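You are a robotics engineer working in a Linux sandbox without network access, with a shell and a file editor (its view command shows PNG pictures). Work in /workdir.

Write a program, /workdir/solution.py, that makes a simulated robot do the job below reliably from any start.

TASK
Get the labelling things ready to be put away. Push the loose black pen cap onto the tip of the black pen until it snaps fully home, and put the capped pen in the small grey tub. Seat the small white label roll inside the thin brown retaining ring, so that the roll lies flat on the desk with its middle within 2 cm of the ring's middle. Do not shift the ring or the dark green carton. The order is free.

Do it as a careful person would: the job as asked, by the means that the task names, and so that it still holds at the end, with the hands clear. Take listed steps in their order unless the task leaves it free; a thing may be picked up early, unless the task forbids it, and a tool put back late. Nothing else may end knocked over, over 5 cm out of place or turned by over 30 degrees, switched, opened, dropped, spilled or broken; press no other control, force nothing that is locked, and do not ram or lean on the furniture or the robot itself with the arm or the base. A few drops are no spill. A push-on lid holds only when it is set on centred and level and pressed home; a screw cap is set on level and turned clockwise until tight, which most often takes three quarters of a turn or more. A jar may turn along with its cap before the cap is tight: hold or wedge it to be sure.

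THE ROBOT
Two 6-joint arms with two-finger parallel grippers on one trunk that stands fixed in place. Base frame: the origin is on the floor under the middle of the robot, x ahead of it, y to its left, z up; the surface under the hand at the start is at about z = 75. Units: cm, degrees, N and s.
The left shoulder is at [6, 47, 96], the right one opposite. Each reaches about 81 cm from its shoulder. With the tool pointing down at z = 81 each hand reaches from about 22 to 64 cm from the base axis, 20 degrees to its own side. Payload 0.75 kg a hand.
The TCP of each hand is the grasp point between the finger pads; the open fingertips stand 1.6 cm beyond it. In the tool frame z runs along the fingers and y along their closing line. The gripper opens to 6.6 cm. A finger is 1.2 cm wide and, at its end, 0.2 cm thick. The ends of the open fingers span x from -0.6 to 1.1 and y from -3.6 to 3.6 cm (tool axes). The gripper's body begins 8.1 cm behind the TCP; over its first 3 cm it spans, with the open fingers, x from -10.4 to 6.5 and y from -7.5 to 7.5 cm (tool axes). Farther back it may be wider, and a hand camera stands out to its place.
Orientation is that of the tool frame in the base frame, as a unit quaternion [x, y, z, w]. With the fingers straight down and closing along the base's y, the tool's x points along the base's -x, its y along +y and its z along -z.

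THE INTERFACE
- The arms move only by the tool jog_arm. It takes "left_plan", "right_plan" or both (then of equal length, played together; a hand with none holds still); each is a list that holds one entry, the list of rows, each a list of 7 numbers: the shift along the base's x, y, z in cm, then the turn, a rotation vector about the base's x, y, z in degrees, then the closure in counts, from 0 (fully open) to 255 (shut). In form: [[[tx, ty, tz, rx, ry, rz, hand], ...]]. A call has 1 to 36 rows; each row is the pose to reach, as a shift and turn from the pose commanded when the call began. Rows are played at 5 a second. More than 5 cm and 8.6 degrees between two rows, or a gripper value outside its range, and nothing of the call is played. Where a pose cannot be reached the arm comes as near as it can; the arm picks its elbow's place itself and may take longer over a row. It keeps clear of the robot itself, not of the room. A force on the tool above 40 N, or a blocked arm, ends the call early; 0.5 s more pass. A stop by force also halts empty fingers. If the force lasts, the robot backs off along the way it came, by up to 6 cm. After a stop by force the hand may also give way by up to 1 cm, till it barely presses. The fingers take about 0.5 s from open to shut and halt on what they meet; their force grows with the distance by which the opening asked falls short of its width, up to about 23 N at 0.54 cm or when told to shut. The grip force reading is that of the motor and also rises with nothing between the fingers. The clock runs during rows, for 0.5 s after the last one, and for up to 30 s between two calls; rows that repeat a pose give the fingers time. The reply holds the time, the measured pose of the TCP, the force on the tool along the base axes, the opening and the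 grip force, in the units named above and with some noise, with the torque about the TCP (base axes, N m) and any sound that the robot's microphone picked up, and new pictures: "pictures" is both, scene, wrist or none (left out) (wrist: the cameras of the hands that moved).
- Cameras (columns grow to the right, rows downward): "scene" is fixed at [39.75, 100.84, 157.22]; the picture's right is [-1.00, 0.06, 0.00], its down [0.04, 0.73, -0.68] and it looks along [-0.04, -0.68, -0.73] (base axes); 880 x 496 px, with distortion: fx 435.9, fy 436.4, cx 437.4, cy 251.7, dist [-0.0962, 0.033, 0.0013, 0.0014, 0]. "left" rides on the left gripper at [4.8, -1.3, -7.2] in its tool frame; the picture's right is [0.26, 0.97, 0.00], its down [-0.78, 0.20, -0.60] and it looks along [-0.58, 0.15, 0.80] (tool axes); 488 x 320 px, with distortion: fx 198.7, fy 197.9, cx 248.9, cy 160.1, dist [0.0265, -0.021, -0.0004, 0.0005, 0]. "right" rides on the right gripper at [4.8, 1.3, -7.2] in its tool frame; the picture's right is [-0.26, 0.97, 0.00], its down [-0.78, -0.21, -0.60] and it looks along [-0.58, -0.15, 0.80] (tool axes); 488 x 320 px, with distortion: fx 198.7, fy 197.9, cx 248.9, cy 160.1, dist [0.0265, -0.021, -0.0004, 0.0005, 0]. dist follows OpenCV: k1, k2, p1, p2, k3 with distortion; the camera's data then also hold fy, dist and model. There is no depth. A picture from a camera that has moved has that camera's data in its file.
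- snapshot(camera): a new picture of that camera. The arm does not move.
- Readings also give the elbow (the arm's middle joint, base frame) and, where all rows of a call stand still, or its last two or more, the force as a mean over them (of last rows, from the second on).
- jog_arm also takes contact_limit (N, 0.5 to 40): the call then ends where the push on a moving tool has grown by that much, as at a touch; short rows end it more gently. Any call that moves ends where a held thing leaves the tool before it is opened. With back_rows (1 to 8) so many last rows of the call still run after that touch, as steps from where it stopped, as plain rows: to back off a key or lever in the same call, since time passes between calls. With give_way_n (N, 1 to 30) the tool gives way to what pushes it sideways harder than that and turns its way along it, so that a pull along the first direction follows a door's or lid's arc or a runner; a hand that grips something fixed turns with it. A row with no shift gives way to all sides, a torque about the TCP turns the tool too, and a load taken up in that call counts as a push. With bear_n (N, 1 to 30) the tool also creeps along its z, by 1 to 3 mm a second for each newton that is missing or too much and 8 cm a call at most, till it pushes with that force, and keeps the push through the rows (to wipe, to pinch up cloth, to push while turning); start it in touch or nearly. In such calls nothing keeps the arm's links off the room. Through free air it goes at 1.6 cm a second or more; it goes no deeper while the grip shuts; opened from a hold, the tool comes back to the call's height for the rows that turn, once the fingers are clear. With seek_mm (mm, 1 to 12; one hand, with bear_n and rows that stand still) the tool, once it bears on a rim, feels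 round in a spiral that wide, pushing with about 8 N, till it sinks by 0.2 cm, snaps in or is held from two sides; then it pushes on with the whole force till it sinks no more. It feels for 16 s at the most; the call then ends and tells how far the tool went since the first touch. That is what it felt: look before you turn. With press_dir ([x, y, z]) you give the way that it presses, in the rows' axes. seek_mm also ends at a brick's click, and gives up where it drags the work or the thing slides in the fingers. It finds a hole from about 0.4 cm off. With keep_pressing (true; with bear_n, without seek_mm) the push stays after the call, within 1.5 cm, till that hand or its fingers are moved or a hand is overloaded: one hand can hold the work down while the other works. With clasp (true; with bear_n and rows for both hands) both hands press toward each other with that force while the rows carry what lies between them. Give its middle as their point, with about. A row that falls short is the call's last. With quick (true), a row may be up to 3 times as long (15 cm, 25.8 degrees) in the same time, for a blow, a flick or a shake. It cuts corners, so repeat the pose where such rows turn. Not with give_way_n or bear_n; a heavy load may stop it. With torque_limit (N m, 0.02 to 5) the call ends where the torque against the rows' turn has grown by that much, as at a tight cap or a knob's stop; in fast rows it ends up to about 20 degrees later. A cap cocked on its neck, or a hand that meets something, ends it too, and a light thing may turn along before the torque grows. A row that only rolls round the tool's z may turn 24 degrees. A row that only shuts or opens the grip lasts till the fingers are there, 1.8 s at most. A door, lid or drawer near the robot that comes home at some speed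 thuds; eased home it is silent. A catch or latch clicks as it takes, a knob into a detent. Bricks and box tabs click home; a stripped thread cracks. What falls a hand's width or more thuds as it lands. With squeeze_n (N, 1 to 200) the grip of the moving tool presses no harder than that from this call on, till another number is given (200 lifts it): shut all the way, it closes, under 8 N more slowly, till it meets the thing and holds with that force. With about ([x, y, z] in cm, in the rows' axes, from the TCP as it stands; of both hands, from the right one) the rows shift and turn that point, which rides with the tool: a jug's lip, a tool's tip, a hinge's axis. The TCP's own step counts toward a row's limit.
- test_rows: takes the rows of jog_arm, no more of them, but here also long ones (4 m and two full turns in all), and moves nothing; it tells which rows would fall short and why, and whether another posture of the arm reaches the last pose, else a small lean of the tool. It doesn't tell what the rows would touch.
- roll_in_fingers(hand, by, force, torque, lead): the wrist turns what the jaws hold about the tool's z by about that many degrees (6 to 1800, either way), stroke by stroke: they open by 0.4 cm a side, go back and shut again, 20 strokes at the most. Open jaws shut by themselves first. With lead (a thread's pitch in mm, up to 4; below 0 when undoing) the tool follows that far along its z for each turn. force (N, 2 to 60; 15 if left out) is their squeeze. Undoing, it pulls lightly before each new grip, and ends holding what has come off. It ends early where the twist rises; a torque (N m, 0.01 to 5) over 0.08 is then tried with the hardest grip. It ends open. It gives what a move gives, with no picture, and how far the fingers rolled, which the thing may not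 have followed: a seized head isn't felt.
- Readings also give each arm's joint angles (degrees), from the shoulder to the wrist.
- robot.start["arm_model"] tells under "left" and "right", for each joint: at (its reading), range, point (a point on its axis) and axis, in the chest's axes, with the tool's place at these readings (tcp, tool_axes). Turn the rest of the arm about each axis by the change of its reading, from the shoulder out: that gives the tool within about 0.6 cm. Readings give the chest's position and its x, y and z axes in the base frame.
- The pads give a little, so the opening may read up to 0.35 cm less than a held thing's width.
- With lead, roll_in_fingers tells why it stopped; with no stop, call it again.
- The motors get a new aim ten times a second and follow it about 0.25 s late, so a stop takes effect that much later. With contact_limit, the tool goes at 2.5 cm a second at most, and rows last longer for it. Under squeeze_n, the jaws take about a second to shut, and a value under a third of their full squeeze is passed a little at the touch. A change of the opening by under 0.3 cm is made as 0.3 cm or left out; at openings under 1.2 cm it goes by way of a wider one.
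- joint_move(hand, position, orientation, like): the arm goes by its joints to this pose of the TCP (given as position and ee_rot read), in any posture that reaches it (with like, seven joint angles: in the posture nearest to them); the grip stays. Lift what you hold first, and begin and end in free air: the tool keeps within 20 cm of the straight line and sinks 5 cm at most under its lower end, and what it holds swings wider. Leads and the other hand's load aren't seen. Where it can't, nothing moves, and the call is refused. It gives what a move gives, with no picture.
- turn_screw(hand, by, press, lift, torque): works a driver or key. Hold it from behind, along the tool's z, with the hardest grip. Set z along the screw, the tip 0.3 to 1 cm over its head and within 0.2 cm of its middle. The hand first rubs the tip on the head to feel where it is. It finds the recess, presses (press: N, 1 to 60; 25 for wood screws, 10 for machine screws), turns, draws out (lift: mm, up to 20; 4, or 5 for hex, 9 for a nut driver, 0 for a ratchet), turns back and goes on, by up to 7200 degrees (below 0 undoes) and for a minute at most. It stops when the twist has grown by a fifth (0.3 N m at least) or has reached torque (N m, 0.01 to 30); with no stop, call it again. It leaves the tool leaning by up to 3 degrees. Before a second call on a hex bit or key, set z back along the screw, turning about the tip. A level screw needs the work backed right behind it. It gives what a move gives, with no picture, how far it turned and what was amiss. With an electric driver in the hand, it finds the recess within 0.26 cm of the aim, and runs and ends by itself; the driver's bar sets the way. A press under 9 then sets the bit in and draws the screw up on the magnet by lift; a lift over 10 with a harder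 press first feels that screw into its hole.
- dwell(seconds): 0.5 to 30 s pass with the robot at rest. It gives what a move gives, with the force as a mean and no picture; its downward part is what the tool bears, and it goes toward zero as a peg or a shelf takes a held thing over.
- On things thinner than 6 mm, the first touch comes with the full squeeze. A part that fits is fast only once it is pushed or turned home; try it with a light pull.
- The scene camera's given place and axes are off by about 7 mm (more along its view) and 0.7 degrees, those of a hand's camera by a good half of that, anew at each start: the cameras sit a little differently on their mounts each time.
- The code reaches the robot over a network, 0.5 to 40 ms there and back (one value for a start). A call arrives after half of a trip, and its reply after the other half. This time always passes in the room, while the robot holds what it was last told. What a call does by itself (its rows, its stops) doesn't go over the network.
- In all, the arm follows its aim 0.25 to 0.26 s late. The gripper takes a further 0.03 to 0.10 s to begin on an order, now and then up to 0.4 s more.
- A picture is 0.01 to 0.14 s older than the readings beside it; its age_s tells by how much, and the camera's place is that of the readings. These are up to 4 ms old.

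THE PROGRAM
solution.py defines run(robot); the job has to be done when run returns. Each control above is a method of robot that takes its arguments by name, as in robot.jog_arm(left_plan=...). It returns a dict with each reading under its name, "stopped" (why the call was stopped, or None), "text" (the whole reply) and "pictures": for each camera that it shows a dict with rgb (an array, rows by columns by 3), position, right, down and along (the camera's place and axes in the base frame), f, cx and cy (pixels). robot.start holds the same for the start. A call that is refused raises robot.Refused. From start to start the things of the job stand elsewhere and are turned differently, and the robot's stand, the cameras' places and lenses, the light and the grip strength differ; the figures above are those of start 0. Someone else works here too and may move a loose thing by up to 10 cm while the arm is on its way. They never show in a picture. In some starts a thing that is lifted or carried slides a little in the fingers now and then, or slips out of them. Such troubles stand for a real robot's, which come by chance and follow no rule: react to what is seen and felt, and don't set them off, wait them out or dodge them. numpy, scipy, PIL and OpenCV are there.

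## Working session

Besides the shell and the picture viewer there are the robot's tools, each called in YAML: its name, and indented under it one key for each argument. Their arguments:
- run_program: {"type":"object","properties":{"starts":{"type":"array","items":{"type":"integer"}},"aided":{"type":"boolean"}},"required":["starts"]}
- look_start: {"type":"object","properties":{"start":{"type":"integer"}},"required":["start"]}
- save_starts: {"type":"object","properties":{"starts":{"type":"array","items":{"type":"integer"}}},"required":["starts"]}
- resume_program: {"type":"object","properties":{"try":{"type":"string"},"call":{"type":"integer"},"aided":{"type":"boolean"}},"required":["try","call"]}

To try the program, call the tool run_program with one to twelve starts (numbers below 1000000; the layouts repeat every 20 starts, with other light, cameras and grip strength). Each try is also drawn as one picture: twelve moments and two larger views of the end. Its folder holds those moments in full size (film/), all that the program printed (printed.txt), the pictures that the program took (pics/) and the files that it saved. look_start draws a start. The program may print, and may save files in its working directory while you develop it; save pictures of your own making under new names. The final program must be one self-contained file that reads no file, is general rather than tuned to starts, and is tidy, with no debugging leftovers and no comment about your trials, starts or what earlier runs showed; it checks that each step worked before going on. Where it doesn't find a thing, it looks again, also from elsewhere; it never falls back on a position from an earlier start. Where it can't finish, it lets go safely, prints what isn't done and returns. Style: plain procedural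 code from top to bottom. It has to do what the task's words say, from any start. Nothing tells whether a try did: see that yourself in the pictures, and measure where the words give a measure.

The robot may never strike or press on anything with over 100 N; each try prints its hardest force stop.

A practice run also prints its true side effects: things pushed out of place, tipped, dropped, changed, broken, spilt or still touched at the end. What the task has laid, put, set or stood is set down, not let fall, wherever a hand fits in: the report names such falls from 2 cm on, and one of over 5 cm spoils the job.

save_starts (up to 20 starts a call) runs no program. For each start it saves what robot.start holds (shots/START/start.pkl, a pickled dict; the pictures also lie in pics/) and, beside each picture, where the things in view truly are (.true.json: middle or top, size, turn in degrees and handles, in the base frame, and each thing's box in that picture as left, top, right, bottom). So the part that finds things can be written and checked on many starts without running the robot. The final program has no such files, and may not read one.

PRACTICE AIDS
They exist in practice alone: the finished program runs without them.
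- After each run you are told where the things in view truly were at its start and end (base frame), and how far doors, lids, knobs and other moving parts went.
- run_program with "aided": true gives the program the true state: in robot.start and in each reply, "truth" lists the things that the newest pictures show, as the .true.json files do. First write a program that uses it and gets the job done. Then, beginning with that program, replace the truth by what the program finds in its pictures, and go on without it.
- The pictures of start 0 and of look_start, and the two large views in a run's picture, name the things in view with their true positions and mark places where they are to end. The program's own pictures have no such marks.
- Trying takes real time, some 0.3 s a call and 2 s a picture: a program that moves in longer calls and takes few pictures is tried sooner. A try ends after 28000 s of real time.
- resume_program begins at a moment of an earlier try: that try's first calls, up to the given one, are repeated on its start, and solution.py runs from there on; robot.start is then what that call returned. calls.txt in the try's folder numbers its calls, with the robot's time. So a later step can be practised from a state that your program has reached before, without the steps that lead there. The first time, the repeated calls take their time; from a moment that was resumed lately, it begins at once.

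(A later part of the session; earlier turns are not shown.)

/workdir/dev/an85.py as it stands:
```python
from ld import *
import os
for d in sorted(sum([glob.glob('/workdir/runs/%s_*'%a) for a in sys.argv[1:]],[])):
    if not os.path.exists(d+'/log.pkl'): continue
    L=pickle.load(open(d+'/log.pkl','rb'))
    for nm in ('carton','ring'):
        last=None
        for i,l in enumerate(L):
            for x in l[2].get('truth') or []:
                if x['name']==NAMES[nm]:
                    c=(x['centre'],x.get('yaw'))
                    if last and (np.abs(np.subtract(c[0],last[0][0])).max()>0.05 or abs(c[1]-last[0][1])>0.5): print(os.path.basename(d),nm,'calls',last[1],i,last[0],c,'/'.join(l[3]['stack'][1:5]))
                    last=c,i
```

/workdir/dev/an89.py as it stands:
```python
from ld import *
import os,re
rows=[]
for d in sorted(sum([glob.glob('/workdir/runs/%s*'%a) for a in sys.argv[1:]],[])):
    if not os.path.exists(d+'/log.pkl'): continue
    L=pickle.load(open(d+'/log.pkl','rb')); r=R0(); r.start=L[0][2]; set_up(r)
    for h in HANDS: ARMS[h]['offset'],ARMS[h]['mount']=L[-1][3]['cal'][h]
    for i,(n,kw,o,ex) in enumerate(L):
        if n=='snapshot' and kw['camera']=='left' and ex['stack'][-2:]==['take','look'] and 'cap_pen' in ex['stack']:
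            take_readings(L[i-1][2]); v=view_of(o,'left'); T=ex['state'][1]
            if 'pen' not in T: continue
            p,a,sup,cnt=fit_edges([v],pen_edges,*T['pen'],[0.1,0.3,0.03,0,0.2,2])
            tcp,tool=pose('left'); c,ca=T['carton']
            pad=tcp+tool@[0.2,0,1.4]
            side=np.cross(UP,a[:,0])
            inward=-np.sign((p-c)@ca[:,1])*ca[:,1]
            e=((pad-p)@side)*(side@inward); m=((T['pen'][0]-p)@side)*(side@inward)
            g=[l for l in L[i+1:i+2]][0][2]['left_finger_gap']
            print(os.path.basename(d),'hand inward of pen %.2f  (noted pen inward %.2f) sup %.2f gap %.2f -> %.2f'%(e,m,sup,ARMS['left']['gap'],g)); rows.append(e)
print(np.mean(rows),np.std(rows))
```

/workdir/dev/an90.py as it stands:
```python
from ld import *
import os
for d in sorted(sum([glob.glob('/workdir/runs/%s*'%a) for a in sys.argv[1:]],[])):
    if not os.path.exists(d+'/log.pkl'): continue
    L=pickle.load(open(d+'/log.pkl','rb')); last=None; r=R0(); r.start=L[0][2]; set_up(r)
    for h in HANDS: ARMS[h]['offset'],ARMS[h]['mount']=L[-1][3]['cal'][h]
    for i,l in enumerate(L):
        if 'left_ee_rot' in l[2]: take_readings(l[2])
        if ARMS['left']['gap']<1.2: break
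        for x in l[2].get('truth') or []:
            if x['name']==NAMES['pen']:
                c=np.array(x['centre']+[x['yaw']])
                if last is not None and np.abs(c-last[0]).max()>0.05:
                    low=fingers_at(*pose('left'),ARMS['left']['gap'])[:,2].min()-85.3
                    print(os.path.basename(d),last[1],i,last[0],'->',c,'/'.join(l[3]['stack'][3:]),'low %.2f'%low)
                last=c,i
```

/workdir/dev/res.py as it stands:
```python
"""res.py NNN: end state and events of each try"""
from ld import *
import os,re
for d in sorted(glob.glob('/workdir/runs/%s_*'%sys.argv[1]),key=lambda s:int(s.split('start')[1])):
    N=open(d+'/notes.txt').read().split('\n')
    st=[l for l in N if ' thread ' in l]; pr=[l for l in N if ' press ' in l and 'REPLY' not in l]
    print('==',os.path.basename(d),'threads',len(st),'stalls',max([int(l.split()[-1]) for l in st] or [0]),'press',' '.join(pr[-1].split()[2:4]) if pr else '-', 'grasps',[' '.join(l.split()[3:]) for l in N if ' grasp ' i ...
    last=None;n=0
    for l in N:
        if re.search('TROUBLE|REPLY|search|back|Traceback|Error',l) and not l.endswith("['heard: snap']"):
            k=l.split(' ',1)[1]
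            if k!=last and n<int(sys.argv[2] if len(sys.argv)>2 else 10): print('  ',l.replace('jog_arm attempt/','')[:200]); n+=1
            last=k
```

```bash
cd /workdir/dev; python3 an85.py 040; python3 an86.py 040; python3 an89.py 040; python3 an90.py 040; python3 res.py 040 | cut -c1-200
```

```text
040_start110 carton calls 49 50 ([53.0, -5.0, 80.1], -90.0) ([53.0, -5.3, 80.1], -91.0) cap_pen/fetch/take/set_gap
040_start67 carton calls 44 45 ([48.0, 0.0, 80.1], -90.0) ([48.0, 0.2, 80.1], -89.0) cap_pen/fetch/take/set_gap
040_start68 carton calls 64 65 ([48.0, 0.0, 80.1], -90.0) ([48.0, 0.1, 80.1], -90.0) cap_pen/fetch/take/set_gap
040_start68 carton calls 84 85 ([48.0, 0.1, 80.1], -90.0) ([47.9, 0.1, 80.1], -90.0) cap_pen/fetch/take/set_gap
040_start90 carton calls 65 66 ([53.0, -5.0, 80.1], -90.0) ([53.1, -5.0, 80.1], -90.0) cap_pen/fetch/take/set_gap
040_110 l   s0.44 g0.33 g-0.07 C-0.05 SHIFT [ 0.  -0.3 -1. ]
040_110 r   s0.70 g0.47 g0.22 C0.20 
040_60 l   s0.48 g0.09 C0.09 
040_60 r   s0.82 g0.40 g0.27 C0.19 
040_61 l   s0.51 g0.24 g0.22 g0.22 g0.22 
040_61 l   s0.52 g0.07 C0.03 
040_61 r   s0.64 g0.18 C0.16 
040_63 l   s0.53 g0.07 C0.04 
040_63 r   s0.56 g0.21 C0.13 
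040_65 l   s0.49 g0.01 C-0.01 
040_65 r   s0.72 g0.35 g0.08 C0.10 
040_67 l   s0.55 g0.00 C-0.02 SHIFT [0.  0.2 1. ]
040_67 r   s0.66 g0.31 C0.14 
040_68 l   s0.49 g0.15 g-0.01 C0.02 SHIFT [0.  0.1 0. ]
040_68 r   s0.71 g0.16 C0.11 SHIFT [-0.1  0.   0. ]
040_72 l   s0.79 g0.06 C0.04 
040_72 r   s0.38 g0.21 C0.25 
040_90 l   s0.49 g0.19 g0.01 C0.03 
040_90 r   s0.71 g0.12 C0.12 SHIFT [0.1 0.  0. ]
040_92 l   s0.56 g0.04 C0.07 
040_92 r   s0.77 g0.26 C0.17 
040_start110 hand inward of pen 0.12  (noted pen inward -0.11) sup 0.63 gap 2.22 -> 0.85
040_start60 hand inward of pen -0.07  (noted pen inward -0.00) sup 0.61 gap 2.16 -> 0.87
040_start61 hand inward of pen 0.27  (noted pen inward -0.25) sup 0.32 gap 2.16 -> 2.19
040_start61 hand inward of pen 0.07  (noted pen inward 0.02) sup 0.65 gap 2.22 -> 0.84
040_start63 hand inward of pen 0.56  (noted pen inward 0.00) sup 0.62 gap 2.21 -> 0.86
040_start65 hand inward of pen 0.36  (noted pen inward -0.03) sup 0.66 gap 2.20 -> 0.85
040_start67 hand inward of pen 0.40  (noted pen inward -0.01) sup 0.63 gap 2.17 -> 0.88
040_start68 hand inward of pen -0.00  (noted pen inward 0.00) sup 0.62 gap 2.23 -> 0.87
040_start72 hand inward of pen 0.47  (noted pen inward -0.10) sup 0.62 gap 2.18 -> 0.84
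040_start90 hand inward of pen 0.31  (noted pen inward -0.06) sup 0.63 gap 2.16 -> 0.86
040_start92 hand inward of pen 0.43  (noted pen inward -0.06) sup 0.68 gap 2.15 -> 0.85
0.2659135780683394 0.19909033352096533
040_start110 44 45 [ 57.   -0.8  85.8 -90. ] -> [ 57.   -0.9  85.8 -90. ] take/lower/settle/nudge/play low -0.31
040_start110 46 47 [ 57.   -0.9  85.8 -90. ] -> [ 57.   -1.   85.8 -91. ] take/lower/glide/follow/play low -0.03
040_start110 47 48 [ 57.   -1.   85.8 -91. ] -> [ 57.   -1.   85.7 -91. ] take/lower/glide/follow/play low -0.44
040_start60 34 35 [ 52.    4.2  85.8 -90. ] -> [ 46.    1.7  85.8 -90. ] take/approach/travel/swing/follow/play low 7.22
040_start61 39 40 [ 52.    4.2  85.8 -90. ] -> [ 46.5   2.1  85.8 -89. ] take/set_gap/play low 2.08
040_start61 42 43 [ 46.5   2.1  85.8 -89. ] -> [ 46.6   2.   86.1 -87. ] take/lower/glide/follow/play low -0.06
040_start61 43 44 [ 46.6   2.   86.1 -87. ] -> [ 46.6   2.1  86.5 -86. ] take/lower/glide/follow/play low -0.08
040_start61 44 45 [ 46.6   2.1  86.5 -86. ] -> [ 46.7   2.2  86.5 -90. ] take/lower/glide/follow/play low -0.08
040_start61 45 46 [ 46.7   2.2  86.5 -90. ] -> [ 46.6   2.1  86.4 -89. ] take/lower/glide/follow/play low -0.08
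040_start61 46 47 [ 46.6   2.1  86.4 -89. ] -> [ 46.6   2.1  86.3 -89. ] take/look low -0.08
040_start61 47 48 [ 46.6   2.1  86.3 -89. ] -> [ 46.5   1.9  85.8 -88. ] take/rise/glide/follow/play low 4.05
040_start68 36 37 [ 52.    4.2  85.8 -90. ] -> [ 46.7   0.3  85.8 -89. ] take/approach/travel/swing/follow/play low 2.85
040_start72 44 45 [ 57.   -0.8  85.8 -90. ] -> [ 57.   -0.8  85.7 -90. ] take/lower/settle/nudge/play low 0.03
040_start72 45 46 [ 57.   -0.8  85.7 -90. ] -> [ 57.   -0.8  85.8 -90. ] take/lower/settle/nudge/play low 0.04
040_start72 48 49 [ 57.   -0.8  85.8 -90. ] -> [ 57.   -0.9  85.8 -90. ] take/lower/glide/follow/play low 0.04
040_start90 41 42 [ 57.   -0.8  85.8 -90. ] -> [ 57.   -0.9  85.8 -91. ] take/lower/settle/glide/follow/play low 0.01
040_start92 41 42 [ 57.   -0.8  85.8 -90. ] -> [ 57.   -0.9  85.8 -90. ] take/lower/settle/glide/follow/play low 0.51
040_start92 42 43 [ 57.   -0.9  85.8 -90. ] -> [ 57.   -0.9  85.8 -91. ] take/lower/settle/nudge/play low 0.41
== 040_start60 threads 11 stalls 0 press 6.0 5.15 grasps ['45 0 True 0.4', '45 0 True 0.4'] 3 done
   46 search pen [45.96, 1.34, 85.36] 0.32
== 040_start61 threads 9 stalls 0 press 6.0 5.09 grasps ['45 0 True 0.4', '45 0 True 0.4', '45 0 True 0.4'] 3 done
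   47 TROUBLE gone before closing pen
   57 search pen [46.64, 1.56, 85.39] 1.48
== 040_start63 threads 10 stalls 0 press 7.5 5.09 grasps ['45 0 True 0.4', '45 0 True 0.4'] 3 done
   143 search roll [47.29, -9.67, 78.27] 0.0
   159 REPLY seat_roll/approach/travel/glide/follow/play stopped in row 5 (right hand): the held thing left the tool; the commanded pose is now the measured one []
   159 TROUBLE seat_roll the roll slipped out of the fingers
   166 search roll [48.14, -13.11, 78.27] 0.0
== 040_start65 threads 11 stalls 0 press 6.0 5.11 grasps ['45 0 True 0.4', '45 0 True 0.4'] 3 done
== 040_start67 threads 9 stalls 0 press 7.5 5.03 grasps ['45 0 True 0.4', '45 0 True 0.4'] 3 done
== 040_start68 threads 10 stalls 0 press 7.5 5.09 grasps ['45 0 True 0.4', '45 0 True 0.35'] 3 done
   46 search pen [47.33, 0.09, 86.08] 0.47
== 040_start72 threads 14 stalls 1 press 4.5 5.09 grasps ['45 -10 True 0.3', '45 0 True 0.4'] 3 done
== 040_start90 threads 12 stalls 1 press 6.0 5.13 grasps ['45 -10 True 0.25', '45 0 True 0.4'] 3 done
== 040_start92 threads 10 stalls 0 press 6.0 5.12 grasps ['45 -10 True 0.25', '45 0 True 0.4'] 3 done
== 040_start110 threads 11 stalls 0 press 6.0 5.1 grasps ['45 -10 True 0.25', '45 0 True 0.4'] 3 done
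```

```bash
cd /workdir/dev; cat final.py; python3 final.py; cp ../solution.py final_v4.py; rm -rf src_v9; cp -r ../src src_v9; diff final_v3.py final_v4.py; grep -n "truth\|note(\|open(\|pickle" ../solution.py; awk 'length>120' ../solution.py | wc -l; python3 -m pyflakes ../solution.py 2>&1 | head; md5sum ../solution.py
```

```text
"""final.py: the clean build into solution.py"""
import glob,re
s=''.join(open(f).read() for f in sorted(glob.glob('/workdir/src/*.py')))
s=''.join(l for l in s.splitlines(True) if not re.search(r'\bnote\(',l))
compile(s,'s','exec'); open('/workdir/solution.py','w').write(s); print(len(s.splitlines()),'lines; longest',max(map(len,s.splitlines())))
1742 lines; longest 120
1237a1238,1247
> def grip_place(name):
>     """Where the fingers are to meet on a rod; near the carton's edge a little inward, lest one of them catch it."""
>     place, axes = THINGS[name]
>     heading, half = heading_of(axes[:, 0]), GRIPS[name][0] / 2
>     place = place + UP * max(0.35 - distances(place[None], name)[0], 0) + GRIP_AT[name] * flat(heading)
>     sides = np.outer((-1, 1), flat(heading + 90))
>     overhang = distances(place + (half + 0.25) * sides - UP * 0.8, name)
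>     return place - np.clip(overhang, 0, half - RODS[name][1] - 0.15) @ sides
> 
> 
1240,1242c1250,1251
<     place, axes = THINGS[name]
<     place, heading = place + UP * max(0.35 - distances(place[None], name)[0], 0), heading_of(axes[:, 0])
<     for margin, (about, tilt, roll, over) in itertools.product((0.05, -0.1), leans):
---
>     place, heading = grip_place(name), heading_of(THINGS[name][1][:, 0])
>     for margin, (about, tilt, roll, over) in itertools.product((-0.05, -0.15), leans):
1246c1255
<         level = place + GRIP_AT[name] * flat(heading) - (end.mean(0) if tilt < 5 else end[(end @ up).argmin()])
---
>         level = place - (end.mean(0) if tilt < 5 else end[(end @ up).argmin()])
1250,1251c1259,1260
<         for depth in (0.4, 0.32, 0.24, 0.16):
<             if distances(stroke - depth * up, name).min() > (margin if roll else min(margin, 0)):
---
>         for depth in (0.4, 0.35, 0.3, 0.25, 0.2):
>             if distances(stroke - depth * up, name).min() > margin:
0
python3.13: No module named pyflakes
20301853f2b3fae477c756eff345c46e  ../solution.py
```

run_program:
  starts: [500,501,502,503,504,505,506,507,508,509]

```text
start 500: the program ran to its end; ended at 238 s after 158 calls; force stops 0; side effects: none; picture: runs/041_start500/film.png
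truly, at the start (base frame, cm): gel pen middle [52.0, 4.2, 85.8], turned -90.0 degrees; desk waste tub middle [41.5, 23.1, 78.0], turned 51.0 degrees; small label roll middle [40.9, -28.9, 76.8], turned 176.0 degrees; bare desk strip top [42.7, 13.0, 75.0], turned -90.0 degrees; pen cap middle [47.7, -3.5, 85.7], turned 0.0 degrees; sealed cragfil carton middle [48.0, 0.0, 80.1], turned -90.0 degrees; brown rubber band middle [48.1, -12.3, 75.1], turned -89.0 degrees; tester switch middle [64.4, -24.6, 78.9], turned to -12.0 degrees (shut -12.0, open 12.0); bare phone screen middle [66.2, 13.5, 75.4], turned -93.0 degrees
truly, at the end (base frame, cm): gel pen middle [41.6, 22.5, 78.2], turned 20.0 degrees; desk waste tub middle [41.3, 23.6, 78.0], turned 51.0 degrees; small label roll middle [48.5, -12.3, 76.8], turned -153.0 degrees; bare desk strip top [42.7, 13.0, 75.0], turned -90.0 degrees; pen cap middle [39.9, 28.7, 76.4], turned -172.0 degrees; near dust flap of the y-series carton middle [56.7, 52.5, 86.7], turned to 142.0 degrees (shut 0.0, open 150.0); brown rubber band middle [48.1, -12.3, 75.1], turned -89.0 degrees; tester switch middle [64.4, -24.6, 78.9], turned to -12.0 degrees (shut -12.0, open 12.0); sponge middle [62.0, -40.0, 76.6]; y-series carton tuck flap middle [67.8, 46.1, 95.7], turned to 18.0 degrees (shut 4.0, open 90.0); y-series carton lid middle [67.8, 46.0, 90.4], turned to 100.0 degrees (shut 0.0, open 175.0); lot k pouch middle [67.1, 37.4, 77.2]; lot k pouch middle [66.9, 37.4, 76.3]; test key middle [69.8, -24.6, 78.8], slid to -0.0 (shut 0.0, open 0.2); protective film middle [66.9, 22.5, 75.6], its own corners [[58.4, 25.4, 75.6], [58.9, 18.5, 75.6], [74.6, 19.6, 75.6], [74.1, 26.5, 75.6]], 100% lying open; filmed phone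 screen middle [66.5, 22.5, 75.4], turned -86.0 degrees
truly, parts that move: tester switch turns from -12 (shut) to 12 (open) degrees: -12 at the start, -12 to -12 on the way, -12 at the end; near dust flap of the y-series carton turns from 0 (shut) to 150 (open) degrees: 142 at the start, 142 to 142 on the way, 142 at the end; y-series carton tuck flap turns from 4 (shut) to 90 (open) degrees: 18 at the start, 18 to 18 on the way, 18 at the end; y-series carton lid turns from 0 (shut) to 175 (open) degrees: 100 at the start, 100 to 100 on the way, 100 at the end; test key slides from 0 (shut) to 2 (open) mm: -0 at the start, -0 to -0 on the way, -0 at the end; contact bar turns from 0 (shut) to 110 (open) degrees: 110 at the start, 110 to 110 on the way, 110 at the end
done: cap the pen
done: put the pen in the tub
done: seat the roll in the ring

start 501: the program ran to its end; ended at 245 s after 168 calls; force stops 0; side effects: none; picture: runs/041_start501/film.png
truly, at the start (base frame, cm): gel pen middle [52.0, 4.2, 85.8], turned -90.0 degrees; desk waste tub middle [43.7, 25.6, 78.0], turned -168.0 degrees; small label roll middle [52.3, -22.0, 76.8], turned 81.0 degrees; bare desk strip top [42.7, 13.0, 75.0], turned -90.0 degrees; pen cap middle [47.7, -3.5, 85.7], turned 0.0 degrees; brown rubber band middle [36.2, -26.2, 75.1], turned -89.0 degrees; sealed cragfil carton middle [48.0, 0.0, 80.1], turned -90.0 degrees; tester switch middle [64.4, -24.6, 78.9], turned to -12.0 degrees (shut -12.0, open 12.0); sponge middle [62.0, -40.0, 76.6]; test key middle [69.8, -24.6, 78.8], slid to -0.0 (shut 0.0, open 0.2); bare phone screen middle [66.2, 13.5, 75.4], turned -93.0 degrees
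truly, at the end (base frame, cm): gel pen middle [44.1, 26.6, 77.9], turned 158.0 degrees; desk waste tub middle [43.7, 25.6, 78.0], turned -168.0 degrees; small label roll middle [36.2, -26.2, 76.8], turned 84.0 degrees; bare desk strip top [42.7, 13.0, 75.0], turned -90.0 degrees; brown rubber band middle [36.2, -26.2, 75.1], turned -89.0 degrees; pen cap middle [41.6, 20.7, 76.2], turned -61.0 degrees; tester switch middle [64.4, -24.6, 78.9], turned to -12.0 degrees (shut -12.0, open 12.0); near dust flap of the y-series carton middle [56.7, 52.5, 86.7], turned to 142.0 degrees (shut 0.0, open 150.0); sponge middle [62.0, -40.0, 76.6]; y-series carton tuck flap middle [67.8, 46.1, 95.7], turned to 18.0 degrees (shut 4.0, open 90.0); y-series carton lid middle [67.8, 46.0, 90.4], turned to 100.0 degrees (shut 0.0, open 175.0); test key middle [69.8, -24.6, 78.8], slid to -0.0 (shut 0.0, open 0.2); lot k pouch middle [67.1, 37.3, 77.2]; lot k pouch middle [67.0, 37.4, 76.3]; protective film middle [66.9, 22.4, 75.6], its own corners [[58.4, 25.4, 75.6], [58.9, 18.5, 75.6], [74.6, 19.6, 75.6], [74.1, 26.5, 75.6]], 100% lying open; sealed cragfil carton middle [48.0, 0.0, 80.1], turned -90.0 degrees
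truly, parts that move: tester switch turns from -12 (shut) to 12 (open) degrees: -12 at the start, -12 to -12 on the way, -12 at the end; test key slides from 0 (shut) to 2 (open) mm: -0 at the start, -0 to -0 on the way, -0 at the end; near dust flap of the y-series carton turns from 0 (shut) to 150 (open) degrees: 142 at the start, 142 to 142 on the way, 142 at the end; y-series carton tuck flap turns from 4 (shut) to 90 (open) degrees: 18 at the start, 18 to 18 on the way, 18 at the end; y-series carton lid turns from 0 (shut) to 175 (open) degrees: 100 at the start, 100 to 100 on the way, 100 at the end; contact bar turns from 0 (shut) to 110 (open) degrees: 110 at the start, 110 to 110 on the way, 110 at the end
done: cap the pen
done: put the pen in the tub
done: seat the roll in the ring

start 502: the program ran to its end; ended at 235 s after 159 calls; force stops 0; side effects: none; picture: runs/041_start502/film.png
truly, at the start (base frame, cm): gel pen middle [52.0, 4.2, 85.8], turned -90.0 degrees; desk waste tub middle [45.6, 15.8, 78.0], turned 42.0 degrees; small label roll middle [52.2, -23.3, 76.8], turned -53.0 degrees; bare desk strip top [42.7, 13.0, 75.0], turned -90.0 degrees; brown rubber band middle [39.5, -30.1, 75.1], turned -89.0 degrees; pen cap middle [47.7, -3.5, 85.7], turned 0.0 degrees; sealed cragfil carton middle [48.0, 0.0, 80.1], turned -90.0 degrees; tester switch middle [64.4, -24.6, 78.9], turned to -12.0 degrees (shut -12.0, open 12.0); sponge middle [62.0, -40.0, 76.6]; test key middle [69.8, -24.6, 78.8], slid to -0.0 (shut 0.0, open 0.2); screen tester middle [71.0, -19.0, 77.4], turned -90.0 degrees; microfibre cloth middle [59.4, -56.3, 75.1], its own corners [[52.5, -49.8, 75.1], [53.1, -62.6, 75.2], [65.9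, -62.5, 75.1], [65.3, -49.7, 75.3]], 100% lying open; contact bar middle [74.2, -6.8, 85.2], turned to 110.0 degrees (shut 0.0, open 110.0); bare phone screen middle [66.2, 13.5, 75.4], turned -93.0 degrees
truly, at the end (base frame, cm): gel pen middle [45.5, 16.7, 77.9], turned -166.0 degrees; desk waste tub middle [45.6, 15.6, 78.0], turned 42.0 degrees; small label roll middle [39.5, -30.1, 76.8], turned -52.0 degrees; bare desk strip top [42.7, 13.0, 75.0], turned -90.0 degrees; brown rubber band middle [39.5, -30.1, 75.1], turned -89.0 degrees; near dust flap of the y-series carton middle [56.7, 52.5, 86.7], turned to 142.0 degrees (shut 0.0, open 150.0); tester switch middle [64.4, -24.6, 78.9], turned to -12.0 degrees (shut -12.0, open 12.0); pen cap middle [46.2, 10.3, 76.2], turned -17.0 degrees; sponge middle [62.0, -40.0, 76.6]; y-series carton tuck flap middle [67.8, 46.1, 95.7], turned to 18.0 degrees (shut 4.0, open 90.0); y-series carton lid middle [67.8, 46.0, 90.4], turned to 100.0 degrees (shut 0.0, open 175.0); lot k pouch middle [67.1, 37.4, 77.2]; lot k pouch middle [66.9, 37.4, 76.3]; test key middle [69.8, -24.6, 78.8], slid to -0.0 (shut 0.0, open 0.2); lot k pouch middle [66.7, 37.4, 75.4]; protective film middle [66.9, 22.5, 75.6], its own corners [[58.4, 25.4, 75.6], [58.9, 18.5, 75.6], [74.6, 19.6, 75.6], [74.1, 26.5, 75.6]], 100% lying open
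truly, parts that move: tester switch turns from -12 (shut) to 12 (open) degrees: -12 at the start, -12 to -12 on the way, -12 at the end; test key slides from 0 (shut) to 2 (open) mm: -0 at the start, -0 to -0 on the way, -0 at the end; contact bar turns from 0 (shut) to 110 (open) degrees: 110 at the start, 110 to 110 on the way, 110 at the end; near dust flap of the y-series carton turns from 0 (shut) to 150 (open) degrees: 142 at the start, 142 to 142 on the way, 142 at the end; y-series carton tuck flap turns from 4 (shut) to 90 (open) degrees: 18 at the start, 18 to 18 on the way, 18 at the end; y-series carton lid turns from 0 (shut) to 175 (open) degrees: 100 at the start, 100 to 100 on the way, 100 at the end
done: cap the pen
done: put the pen in the tub
done: seat the roll in the ring

start 503: the program ran to its end; ended at 237 s after 154 calls; force stops 0; side effects: none; picture: runs/041_start503/film.png
truly, at the start (base frame, cm): gel pen middle [52.0, 4.2, 85.8], turned -90.0 degrees; desk waste tub middle [35.9, 25.4, 78.0], turned 37.0 degrees; small label roll middle [52.7, -17.0, 76.8], turned -95.0 degrees; bare desk strip top [42.7, 13.0, 75.0], turned -90.0 degrees; pen cap middle [47.7, -3.5, 85.7], turned 0.0 degrees; sealed cragfil carton middle [48.0, 0.0, 80.1], turned -90.0 degrees; brown rubber band middle [35.5, -36.4, 75.1], turned -89.0 degrees; tester switch middle [64.4, -24.6, 78.9], turned to -12.0 degrees (shut -12.0, open 12.0); test key middle [69.8, -24.6, 78.8], slid to -0.0 (shut 0.0, open 0.2); screen tester middle [71.0, -19.0, 77.4], turned -90.0 degrees; contact bar middle [74.2, -6.9, 85.2], turned to 110.0 degrees (shut 0.0, open 110.0); sponge middle [62.0, -40.0, 76.6]; lot h pouch middle [67.1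, 3.2, 75.6]; bare phone screen middle [66.2, 13.5, 75.4], turned -93.0 degrees; silicone work mat middle [67.5, 13.0, 75.1], turned -89.0 degrees
truly, at the end (base frame, cm): gel pen middle [36.8, 25.1, 78.0], turned 76.0 degrees; desk waste tub middle [35.8, 25.4, 78.0], turned 37.0 degrees; small label roll middle [35.5, -36.1, 76.8], turned -95.0 degrees; brown rubber band middle [35.5, -36.4, 75.1], turned -89.0 degrees; pen cap middle [30.6, 26.9, 76.3], turned -118.0 degrees; near dust flap of the y-series carton middle [56.7, 52.5, 86.7], turned to 142.0 degrees (shut 0.0, open 150.0); tester switch middle [64.4, -24.6, 78.9], turned to -12.0 degrees (shut -12.0, open 12.0); sponge middle [62.0, -40.0, 76.6]; y-series carton tuck flap middle [67.8, 46.1, 95.7], turned to 18.0 degrees (shut 4.0, open 90.0); y-series carton lid middle [67.8, 46.0, 90.4], turned to 100.0 degrees (shut 0.0, open 175.0); lot k pouch middle [67.1, 37.3, 77.2]; lot k pouch middle [67.0, 37.4, 76.3]; protective film middle [66.9, 22.4, 75.6], its own corners [[58.4, 25.4, 75.6], [58.9, 18.5, 75.6], [74.6, 19.6, 75.6], [74.1, 26.5, 75.6]], 100% lying open; filmed phone screen middle [66.5, 22.5, 75.4], turned -86.0 degrees; test key middle [69.8, -24.6, 78.8], slid to -0.0 (shut 0.0, open 0.2); lot k pouch middle [66.7, 37.3, 75.4]
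truly, parts that move: tester switch turns from -12 (shut) to 12 (open) degrees: -12 at the start, -12 to -12 on the way, -12 at the end; test key slides from 0 (shut) to 2 (open) mm: -0 at the start, -0 to -0 on the way, -0 at the end; contact bar turns from 0 (shut) to 110 (open) degrees: 110 at the start, 110 to 110 on the way, 110 at the end; near dust flap of the y-series carton turns from 0 (shut) to 150 (open) degrees: 142 at the start, 142 to 142 on the way, 142 at the end; y-series carton tuck flap turns from 4 (shut) to 90 (open) degrees: 18 at the start, 18 to 18 on the way, 18 at the end; y-series carton lid turns from 0 (shut) to 175 (open) degrees: 100 at the start, 100 to 100 on the way, 100 at the end
done: cap the pen
done: put the pen in the tub
done: seat the roll in the ring

start 504: the program ran to its end; ended at 239 s after 162 calls; force stops 0; side effects: none; picture: runs/041_start504/film.png
truly, at the start (base frame, cm): gel pen middle [52.0, 4.2, 85.8], turned -90.0 degrees; desk waste tub middle [34.9, 22.5, 78.0], turned 5.0 degrees; small label roll middle [50.4, -14.9, 76.8], turned -16.0 degrees; bare desk strip top [42.7, 13.0, 75.0], turned -90.0 degrees; pen cap middle [47.7, -3.5, 85.7], turned 0.0 degrees; sealed cragfil carton middle [48.0, 0.0, 80.1], turned -90.0 degrees; brown rubber band middle [44.4, -30.4, 75.1], turned -89.0 degrees; tester switch middle [64.4, -24.6, 78.9], turned to -12.0 degrees (shut -12.0, open 12.0); bare phone screen middle [66.2, 13.5, 75.4], turned -93.0 degrees; test key middle [69.8, -24.6, 78.8], slid to -0.0 (shut 0.0, open 0.2); silicone work mat middle [67.5, 13.0, 75.1], turned -89.0 degrees; sponge middle [62.0, -40.0, 76.6]; protective film middle [66.9, 22.4, 75.6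], its own corners [[58.4, 25.4, 75.6], [58.9, 18.5, 75.6], [74.6, 19.6, 75.6], [74.1, 26.5, 75.6]], 100% lying open; filmed phone screen middle [66.5, 22.5, 75.4], turned -86.0 degrees; lot h pouch middle [67.1, 3.2, 75.6]; screen tester middle [71.0, -19.0, 77.4], turned -90.0 degrees
truly, at the end (base frame, cm): gel pen middle [35.4, 23.4, 77.9], turned 146.0 degrees; desk waste tub middle [34.9, 22.4, 78.0], turned 5.0 degrees; small label roll middle [44.4, -30.5, 76.8], turned -19.0 degrees; bare desk strip top [42.7, 13.0, 75.0], turned -90.0 degrees; brown rubber band middle [44.4, -30.4, 75.1], turned -89.0 degrees; pen cap middle [32.1, 17.8, 76.2], turned -53.0 degrees; near dust flap of the y-series carton middle [56.7, 52.5, 86.7], turned to 142.0 degrees (shut 0.0, open 150.0); tester switch middle [64.4, -24.6, 78.9], turned to -12.0 degrees (shut -12.0, open 12.0); y-series carton tuck flap middle [67.8, 46.1, 95.7], turned to 18.0 degrees (shut 4.0, open 90.0); sponge middle [62.0, -40.0, 76.6]; y-series carton lid middle [67.8, 46.0, 90.4], turned to 100.0 degrees (shut 0.0, open 175.0); lot k pouch middle [67.1, 37.3, 77.2]; protective film middle [66.9, 22.4, 75.6], its own corners [[58.4, 25.4, 75.6], [58.9, 18.5, 75.6], [74.6, 19.6, 75.6], [74.1, 26.5, 75.6]], 100% lying open; filmed phone screen middle [66.5, 22.5, 75.4], turned -86.0 degrees; lot k pouch middle [67.0, 37.4, 76.3]; test key middle [69.8, -24.6, 78.8], slid to -0.0 (shut 0.0, open 0.2)
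truly, parts that move: tester switch turns from -12 (shut) to 12 (open) degrees: -12 at the start, -12 to -12 on the way, -12 at the end; test key slides from 0 (shut) to 2 (open) mm: -0 at the start, -0 to -0 on the way, -0 at the end; near dust flap of the y-series carton turns from 0 (shut) to 150 (open) degrees: 142 at the start, 142 to 142 on the way, 142 at the end; y-series carton tuck flap turns from 4 (shut) to 90 (open) degrees: 18 at the start, 18 to 18 on the way, 18 at the end; y-series carton lid turns from 0 (shut) to 175 (open) degrees: 100 at the start, 100 to 100 on the way, 100 at the end; contact bar turns from 0 (shut) to 110 (open) degrees: 110 at the start, 110 to 110 on the way, 110 at the end
done: cap the pen
done: put the pen in the tub
done: seat the roll in the ring

start 505: the program ran to its end; ended at 242 s after 166 calls; force stops 0; side effects: none; picture: runs/041_start505/film.png
truly, at the start (base frame, cm): gel pen middle [52.0, 4.2, 85.8], turned -90.0 degrees; desk waste tub middle [40.2, 20.3, 78.0], turned 127.0 degrees; small label roll middle [48.3, -15.9, 76.8], turned -110.0 degrees; bare desk strip top [42.7, 13.0, 75.0], turned -90.0 degrees; pen cap middle [47.7, -3.5, 85.7], turned 0.0 degrees; brown rubber band middle [36.4, -14.5, 75.1], turned -89.0 degrees; sealed cragfil carton middle [48.0, 0.0, 80.1], turned -90.0 degrees; tester switch middle [64.4, -24.6, 78.9], turned to -12.0 degrees (shut -12.0, open 12.0)
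truly, at the end (base frame, cm): gel pen middle [41.1, 20.4, 77.9], turned 93.0 degrees; desk waste tub middle [40.0, 20.3, 78.0], turned 127.0 degrees; small label roll middle [36.6, -14.4, 76.8], turned -109.0 degrees; bare desk strip top [42.7, 13.0, 75.0], turned -90.0 degrees; pen cap middle [34.6, 20.2, 76.2], turned -110.0 degrees; brown rubber band middle [36.4, -14.5, 75.1], turned -89.0 degrees; near dust flap of the y-series carton middle [56.7, 52.5, 86.7], turned to 142.0 degrees (shut 0.0, open 150.0); tester switch middle [64.4, -24.6, 78.9], turned to -12.0 degrees (shut -12.0, open 12.0); sponge middle [62.0, -40.0, 76.6]; y-series carton tuck flap middle [67.8, 46.1, 95.7], turned to 18.0 degrees (shut 4.0, open 90.0); y-series carton lid middle [67.8, 46.0, 90.4], turned to 100.0 degrees (shut 0.0, open 175.0); lot k pouch middle [67.1, 37.4, 77.2]; lot k pouch middle [66.9, 37.4, 76.3]; protective film middle [66.9, 22.5, 75.6], its own corners [[58.4, 25.4, 75.6], [58.9, 18.5, 75.6], [74.6, 19.6, 75.6], [74.1, 26.5, 75.6]], 100% lying open; filmed phone screen middle [66.5, 22.5, 75.4], turned -86.0 degrees; test key middle [69.8, -24.6, 78.8], slid to -0.0 (shut 0.0, open 0.2)
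truly, parts that move: tester switch turns from -12 (shut) to 12 (open) degrees: -12 at the start, -12 to -12 on the way, -12 at the end; near dust flap of the y-series carton turns from 0 (shut) to 150 (open) degrees: 142 at the start, 142 to 142 on the way, 142 at the end; y-series carton tuck flap turns from 4 (shut) to 90 (open) degrees: 18 at the start, 18 to 18 on the way, 18 at the end; y-series carton lid turns from 0 (shut) to 175 (open) degrees: 100 at the start, 100 to 100 on the way, 100 at the end; test key slides from 0 (shut) to 2 (open) mm: -0 at the start, -0 to -0 on the way, -0 at the end; contact bar turns from 0 (shut) to 110 (open) degrees: 110 at the start, 110 to 110 on the way, 110 at the end
done: cap the pen
done: put the pen in the tub
done: seat the roll in the ring

start 506: the program ran to its end; ended at 255 s after 169 calls; force stops 0; side effects: none; picture: runs/041_start506/film.png
truly, at the start (base frame, cm): gel pen middle [52.0, 4.2, 85.8], turned -90.0 degrees; desk waste tub middle [48.3, 18.4, 78.0], turned -94.0 degrees; small label roll middle [51.5, -17.8, 76.8], turned 113.0 degrees; bare desk strip top [42.7, 13.0, 75.0], turned -90.0 degrees; pen cap middle [47.7, -3.5, 85.7], turned 0.0 degrees; sealed cragfil carton middle [48.0, 0.0, 80.1], turned -90.0 degrees; brown rubber band middle [37.3, -27.2, 75.1], turned -89.0 degrees; bare phone screen middle [66.2, 13.5, 75.4], turned -93.0 degrees; lot h pouch middle [67.1, 3.2, 75.6]; silicone work mat middle [67.5, 13.0, 75.1], turned -89.0 degrees; protective film middle [66.9, 22.5, 75.6], its own corners [[58.4, 25.4, 75.6], [58.9, 18.5, 75.6], [74.6, 19.6, 75.6], [74.1, 26.5, 75.6]], 100% lying open
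truly, at the end (base frame, cm): gel pen middle [49.0, 18.9, 77.9], turned 128.0 degrees; desk waste tub middle [48.0, 18.3, 78.0], turned -94.0 degrees; small label roll middle [37.3, -27.3, 76.8], turned 114.0 degrees; brown rubber band middle [37.3, -27.2, 75.1], turned -89.0 degrees; pen cap middle [43.6, 15.4, 76.2], turned -80.0 degrees; near dust flap of the y-series carton middle [56.7, 52.5, 86.7], turned to 142.0 degrees (shut 0.0, open 150.0); tester switch middle [64.4, -24.6, 78.9], turned to -12.0 degrees (shut -12.0, open 12.0); sponge middle [62.0, -40.0, 76.6]; y-series carton tuck flap middle [67.8, 46.1, 95.7], turned to 18.0 degrees (shut 4.0, open 90.0); y-series carton lid middle [67.8, 46.0, 90.4], turned to 100.0 degrees (shut 0.0, open 175.0); lot k pouch middle [67.1, 37.4, 77.2]; lot k pouch middle [66.9, 37.4, 76.3]; protective film middle [66.9, 22.5, 75.6], its own corners [[58.4, 25.4, 75.6], [58.9, 18.5, 75.6], [74.6, 19.6, 75.6], [74.1, 26.5, 75.6]], 100% lying open; test key middle [69.8, -24.6, 78.8], slid to -0.0 (shut 0.0, open 0.2); filmed phone screen middle [66.5, 22.5, 75.4], turned -86.0 degrees; lot k pouch middle [66.7, 37.4, 75.4]
truly, parts that move: near dust flap of the y-series carton turns from 0 (shut) to 150 (open) degrees: 142 at the start, 142 to 142 on the way, 142 at the end; y-series carton tuck flap turns from 4 (shut) to 90 (open) degrees: 18 at the start, 18 to 18 on the way, 18 at the end; y-series carton lid turns from 0 (shut) to 175 (open) degrees: 100 at the start, 100 to 100 on the way, 100 at the end; tester switch turns from -12 (shut) to 12 (open) degrees: -12 at the start, -12 to -12 on the way, -12 at the end; test key slides from 0 (shut) to 2 (open) mm: -0 at the start, -0 to -0 on the way, -0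 at the end; contact bar turns from 0 (shut) to 110 (open) degrees: 110 at the start, 110 to 110 on the way, 110 at the end
done: cap the pen
done: put the pen in the tub
done: seat the roll in the ring

start 507: the program ran to its end; ended at 236 s after 154 calls; force stops 0; side effects: none; picture: runs/041_start507/film.png
truly, at the start (base frame, cm): gel pen middle [52.0, 4.2, 85.8], turned -90.0 degrees; desk waste tub middle [38.8, 30.8, 78.0], turned -85.0 degrees; small label roll middle [43.0, -36.1, 76.8], turned 21.0 degrees; bare desk strip top [42.7, 13.0, 75.0], turned -90.0 degrees; pen cap middle [47.7, -3.5, 85.7], turned 0.0 degrees; brown rubber band middle [45.8, -16.9, 75.1], turned -89.0 degrees; sealed cragfil carton middle [48.0, 0.0, 80.1], turned -90.0 degrees; tester switch middle [64.4, -24.6, 78.9], turned to -12.0 degrees (shut -12.0, open 12.0); test key middle [69.8, -24.6, 78.8], slid to -0.0 (shut 0.0, open 0.2); sponge middle [62.0, -40.0, 76.6]; screen tester middle [71.0, -19.0, 77.4], turned -90.0 degrees; bare phone screen middle [66.2, 13.5, 75.4], turned -93.0 degrees; contact bar middle [74.2, -6.9, 85.2], turned to 110.0 degrees (shut 0.0, open 110.0); protective film middle [66.9, 22.4, 75.6], its own corners [[58.4, 25.4, 75.6], [58.9, 18.5, 75.6], [74.6, 19.6, 75.6], [74.1, 26.5, 75.6]], 100% lying open; filmed phone screen middle [66.5, 22.5, 75.4], turned -86.0 degrees; silicone work mat middle [67.5, 13.0, 75.1], turned -89.0 degrees
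truly, at the end (base frame, cm): gel pen middle [39.7, 30.3, 77.9], turned 64.0 degrees; desk waste tub middle [38.8, 30.8, 78.0], turned -85.0 degrees; small label roll middle [45.8, -16.9, 76.8], turned 23.0 degrees; pen cap middle [34.2, 33.5, 76.2], turned -141.0 degrees; brown rubber band middle [45.8, -16.9, 75.1], turned -89.0 degrees; near dust flap of the y-series carton middle [56.7, 52.5, 86.7], turned to 142.0 degrees (shut 0.0, open 150.0); tester switch middle [64.4, -24.6, 78.9], turned to -12.0 degrees (shut -12.0, open 12.0); sponge middle [62.0, -40.0, 76.6]; y-series carton tuck flap middle [67.8, 46.1, 95.7], turned to 18.0 degrees (shut 4.0, open 90.0); y-series carton lid middle [67.8, 46.0, 90.4], turned to 100.0 degrees (shut 0.0, open 175.0); lot k pouch middle [67.1, 37.3, 77.2]; test key middle [69.8, -24.6, 78.8], slid to -0.0 (shut 0.0, open 0.2); lot k pouch middle [67.0, 37.4, 76.3]; protective film middle [66.9, 22.4, 75.6], its own corners [[58.4, 25.4, 75.6], [58.9, 18.5, 75.6], [74.6, 19.6, 75.6], [74.1, 26.5, 75.6]], 100% lying open; filmed phone screen middle [66.5, 22.5, 75.4], turned -86.0 degrees; lot k pouch middle [66.7, 37.3, 75.4]
truly, parts that move: tester switch turns from -12 (shut) to 12 (open) degrees: -12 at the start, -12 to -12 on the way, -12 at the end; test key slides from 0 (shut) to 2 (open) mm: -0 at the start, -0 to -0 on the way, -0 at the end; contact bar turns from 0 (shut) to 110 (open) degrees: 110 at the start, 110 to 110 on the way, 110 at the end; near dust flap of the y-series carton turns from 0 (shut) to 150 (open) degrees: 142 at the start, 142 to 142 on the way, 142 at the end; y-series carton tuck flap turns from 4 (shut) to 90 (open) degrees: 18 at the start, 18 to 18 on the way, 18 at the end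; y-series carton lid turns from 0 (shut) to 175 (open) degrees: 100 at the start, 100 to 100 on the way, 100 at the end
done: cap the pen
done: put the pen in the tub
done: seat the roll in the ring

start 508: the program ran to its end; ended at 235 s after 156 calls; force stops 0; side effects: none; picture: runs/041_start508/film.png
truly, at the start (base frame, cm): gel pen middle [52.0, 4.2, 85.8], turned -90.0 degrees; desk waste tub middle [45.8, 17.4, 78.0], turned -38.0 degrees; small label roll middle [40.4, -13.5, 76.8], turned -50.0 degrees; bare desk strip top [42.7, 13.0, 75.0], turned -90.0 degrees; pen cap middle [47.7, -3.5, 85.7], turned 0.0 degrees; brown rubber band middle [36.2, -25.7, 75.1], turned -89.0 degrees; sealed cragfil carton middle [48.0, 0.0, 80.1], turned -90.0 degrees; tester switch middle [64.4, -24.6, 78.9], turned to -12.0 degrees (shut -12.0, open 12.0); test key middle [69.8, -24.6, 78.8], slid to -0.0 (shut 0.0, open 0.2); contact bar middle [74.2, -6.9, 85.2], turned to 110.0 degrees (shut 0.0, open 110.0); screen tester middle [71.0, -19.0, 77.4], turned -90.0 degrees
truly, at the end (base frame, cm): gel pen middle [46.8, 17.7, 78.1], turned 114.0 degrees; desk waste tub middle [45.8, 17.4, 78.0], turned -38.0 degrees; small label roll middle [36.3, -25.8, 76.8], turned -50.0 degrees; bare desk strip top [42.7, 13.0, 75.0], turned -90.0 degrees; brown rubber band middle [36.2, -25.7, 75.1], turned -89.0 degrees; pen cap middle [40.7, 15.9, 76.4], turned -75.0 degrees; tester switch middle [64.4, -24.6, 78.9], turned to -12.0 degrees (shut -12.0, open 12.0); near dust flap of the y-series carton middle [56.7, 52.5, 86.7], turned to 142.0 degrees (shut 0.0, open 150.0); sponge middle [62.0, -40.0, 76.6]; y-series carton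 tuck flap middle [67.8, 46.1, 95.7], turned to 18.0 degrees (shut 4.0, open 90.0); y-series carton lid middle [67.8, 46.0, 90.4], turned to 100.0 degrees (shut 0.0, open 175.0); test key middle [69.8, -24.6, 78.8], slid to -0.0 (shut 0.0, open 0.2); lot k pouch middle [67.1, 37.3, 77.2]; lot k pouch middle [67.0, 37.4, 76.3]; protective film middle [66.9, 22.4, 75.6], its own corners [[58.4, 25.4, 75.6], [58.9, 18.5, 75.6], [74.6, 19.6, 75.6], [74.1, 26.5, 75.6]], 100% lying open; filmed phone screen middle [66.5, 22.5, 75.4], turned -86.0 degrees
truly, parts that move: tester switch turns from -12 (shut) to 12 (open) degrees: -12 at the start, -12 to -12 on the way, -12 at the end; test key slides from 0 (shut) to 2 (open) mm: -0 at the start, -0 to -0 on the way, -0 at the end; contact bar turns from 0 (shut) to 110 (open) degrees: 110 at the start, 110 to 110 on the way, 110 at the end; y-series carton tuck flap turns from 4 (shut) to 90 (open) degrees: 18 at the start, 18 to 18 on the way, 18 at the end; near dust flap of the y-series carton turns from 0 (shut) to 150 (open) degrees: 142 at the start, 142 to 142 on the way, 142 at the end; y-series carton lid turns from 0 (shut) to 175 (open) degrees: 100 at the start, 100 to 100 on the way, 100 at the end
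done: cap the pen
done: put the pen in the tub
done: seat the roll in the ring

start 509: the program ran to its end; ended at 250 s after 171 calls; force stops 0; side effects: none; picture: runs/041_start509/film.png
truly, at the start (base frame, cm): gel pen middle [52.0, 4.2, 85.8], turned -90.0 degrees; desk waste tub middle [35.9, 14.5, 78.0], turned 97.0 degrees; small label roll middle [49.7, -20.4, 76.8], turned 175.0 degrees; bare desk strip top [42.7, 13.0, 75.0], turned -90.0 degrees; pen cap middle [47.7, -3.5, 85.7], turned 0.0 degrees; sealed cragfil carton middle [48.0, 0.0, 80.1], turned -90.0 degrees; brown rubber band middle [37.8, -33.0, 75.1], turned -89.0 degrees; bare phone screen middle [66.2, 13.5, 75.4], turned -93.0 degrees; silicone work mat middle [67.5, 13.0, 75.1], turned -89.0 degrees; protective film middle [66.9, 22.5, 75.6], its own corners [[58.4, 25.4, 75.6], [58.9, 18.5, 75.6], [74.6, 19.6, 75.6], [74.1, 26.5, 75.6]], 100% lying open; filmed phone screen middle [66.5, 22.5, 75.4], turned -86.0 degrees; lot h pouch middle [67.1, 3.2, 75.6]
truly, at the end (base frame, cm): gel pen middle [36.5, 15.1, 77.9], turned 136.0 degrees; desk waste tub middle [35.7, 14.3, 78.0], turned 97.0 degrees; small label roll middle [37.9, -33.0, 76.8], turned 177.0 degrees; bare desk strip top [42.7, 13.0, 75.0], turned -90.0 degrees; brown rubber band middle [37.8, -33.0, 75.1], turned -89.0 degrees; near dust flap of the y-series carton middle [56.7, 52.5, 86.7], turned to 142.0 degrees (shut 0.0, open 150.0); tester switch middle [64.4, -24.6, 78.9], turned to -12.0 degrees (shut -12.0, open 12.0); sponge middle [62.0, -40.0, 76.6]; y-series carton tuck flap middle [67.8, 46.1, 95.7], turned to 18.0 degrees (shut 4.0, open 90.0); pen cap middle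 [31.8, 10.6, 76.2], turned -83.0 degrees; y-series carton lid middle [67.8, 46.0, 90.4], turned to 100.0 degrees (shut 0.0, open 175.0); lot k pouch middle [67.1, 37.4, 77.2]; test key middle [69.8, -24.6, 78.8], slid to -0.0 (shut 0.0, open 0.2); protective film middle [66.9, 22.5, 75.6], its own corners [[58.4, 25.4, 75.6], [58.9, 18.5, 75.6], [74.6, 19.6, 75.6], [74.1, 26.5, 75.6]], 100% lying open; filmed phone screen middle [66.5, 22.5, 75.4], turned -86.0 degrees; lot k pouch middle [66.7, 37.4, 75.4]
truly, parts that move: near dust flap of the y-series carton turns from 0 (shut) to 150 (open) degrees: 142 at the start, 142 to 142 on the way, 142 at the end; y-series carton tuck flap turns from 4 (shut) to 90 (open) degrees: 18 at the start, 18 to 18 on the way, 18 at the end; tester switch turns from -12 (shut) to 12 (open) degrees: -12 at the start, -12 to -12 on the way, -12 at the end; y-series carton lid turns from 0 (shut) to 175 (open) degrees: 100 at the start, 100 to 100 on the way, 100 at the end; test key slides from 0 (shut) to 2 (open) mm: -0 at the start, -0 to -0 on the way, -0 at the end; contact bar turns from 0 (shut) to 110 (open) degrees: 110 at the start, 110 to 110 on the way, 110 at the end
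done: cap the pen
done: put the pen in the tub
done: seat the roll in the ring
```

View /workdir/runs/041_start506/film.png

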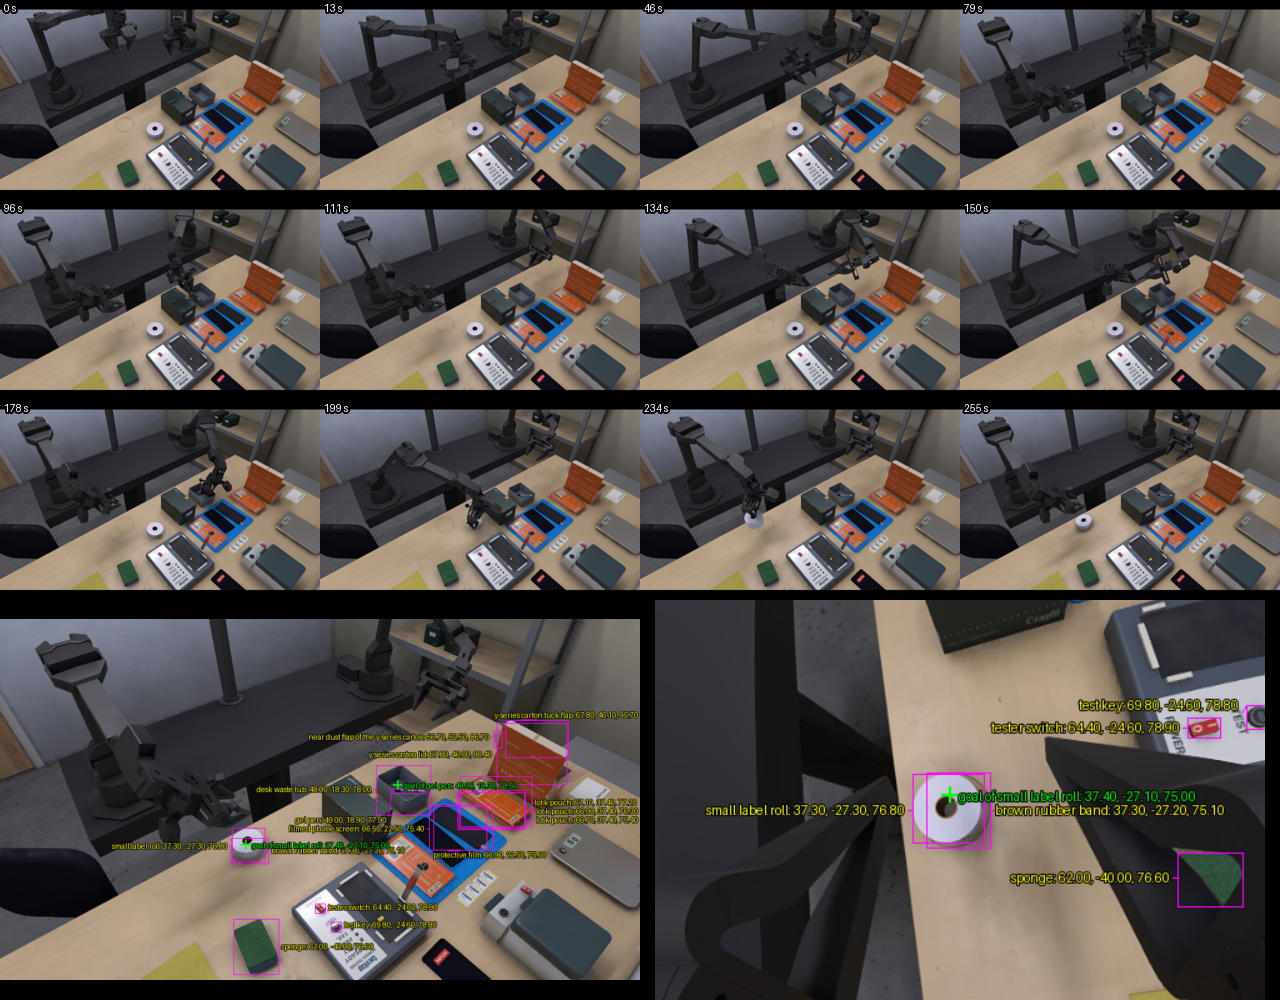

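```bash
cd /workdir; ls runs/041_start506
```

```text
calls.txt
film
film.png
pics
printed.txt
solution.py
```

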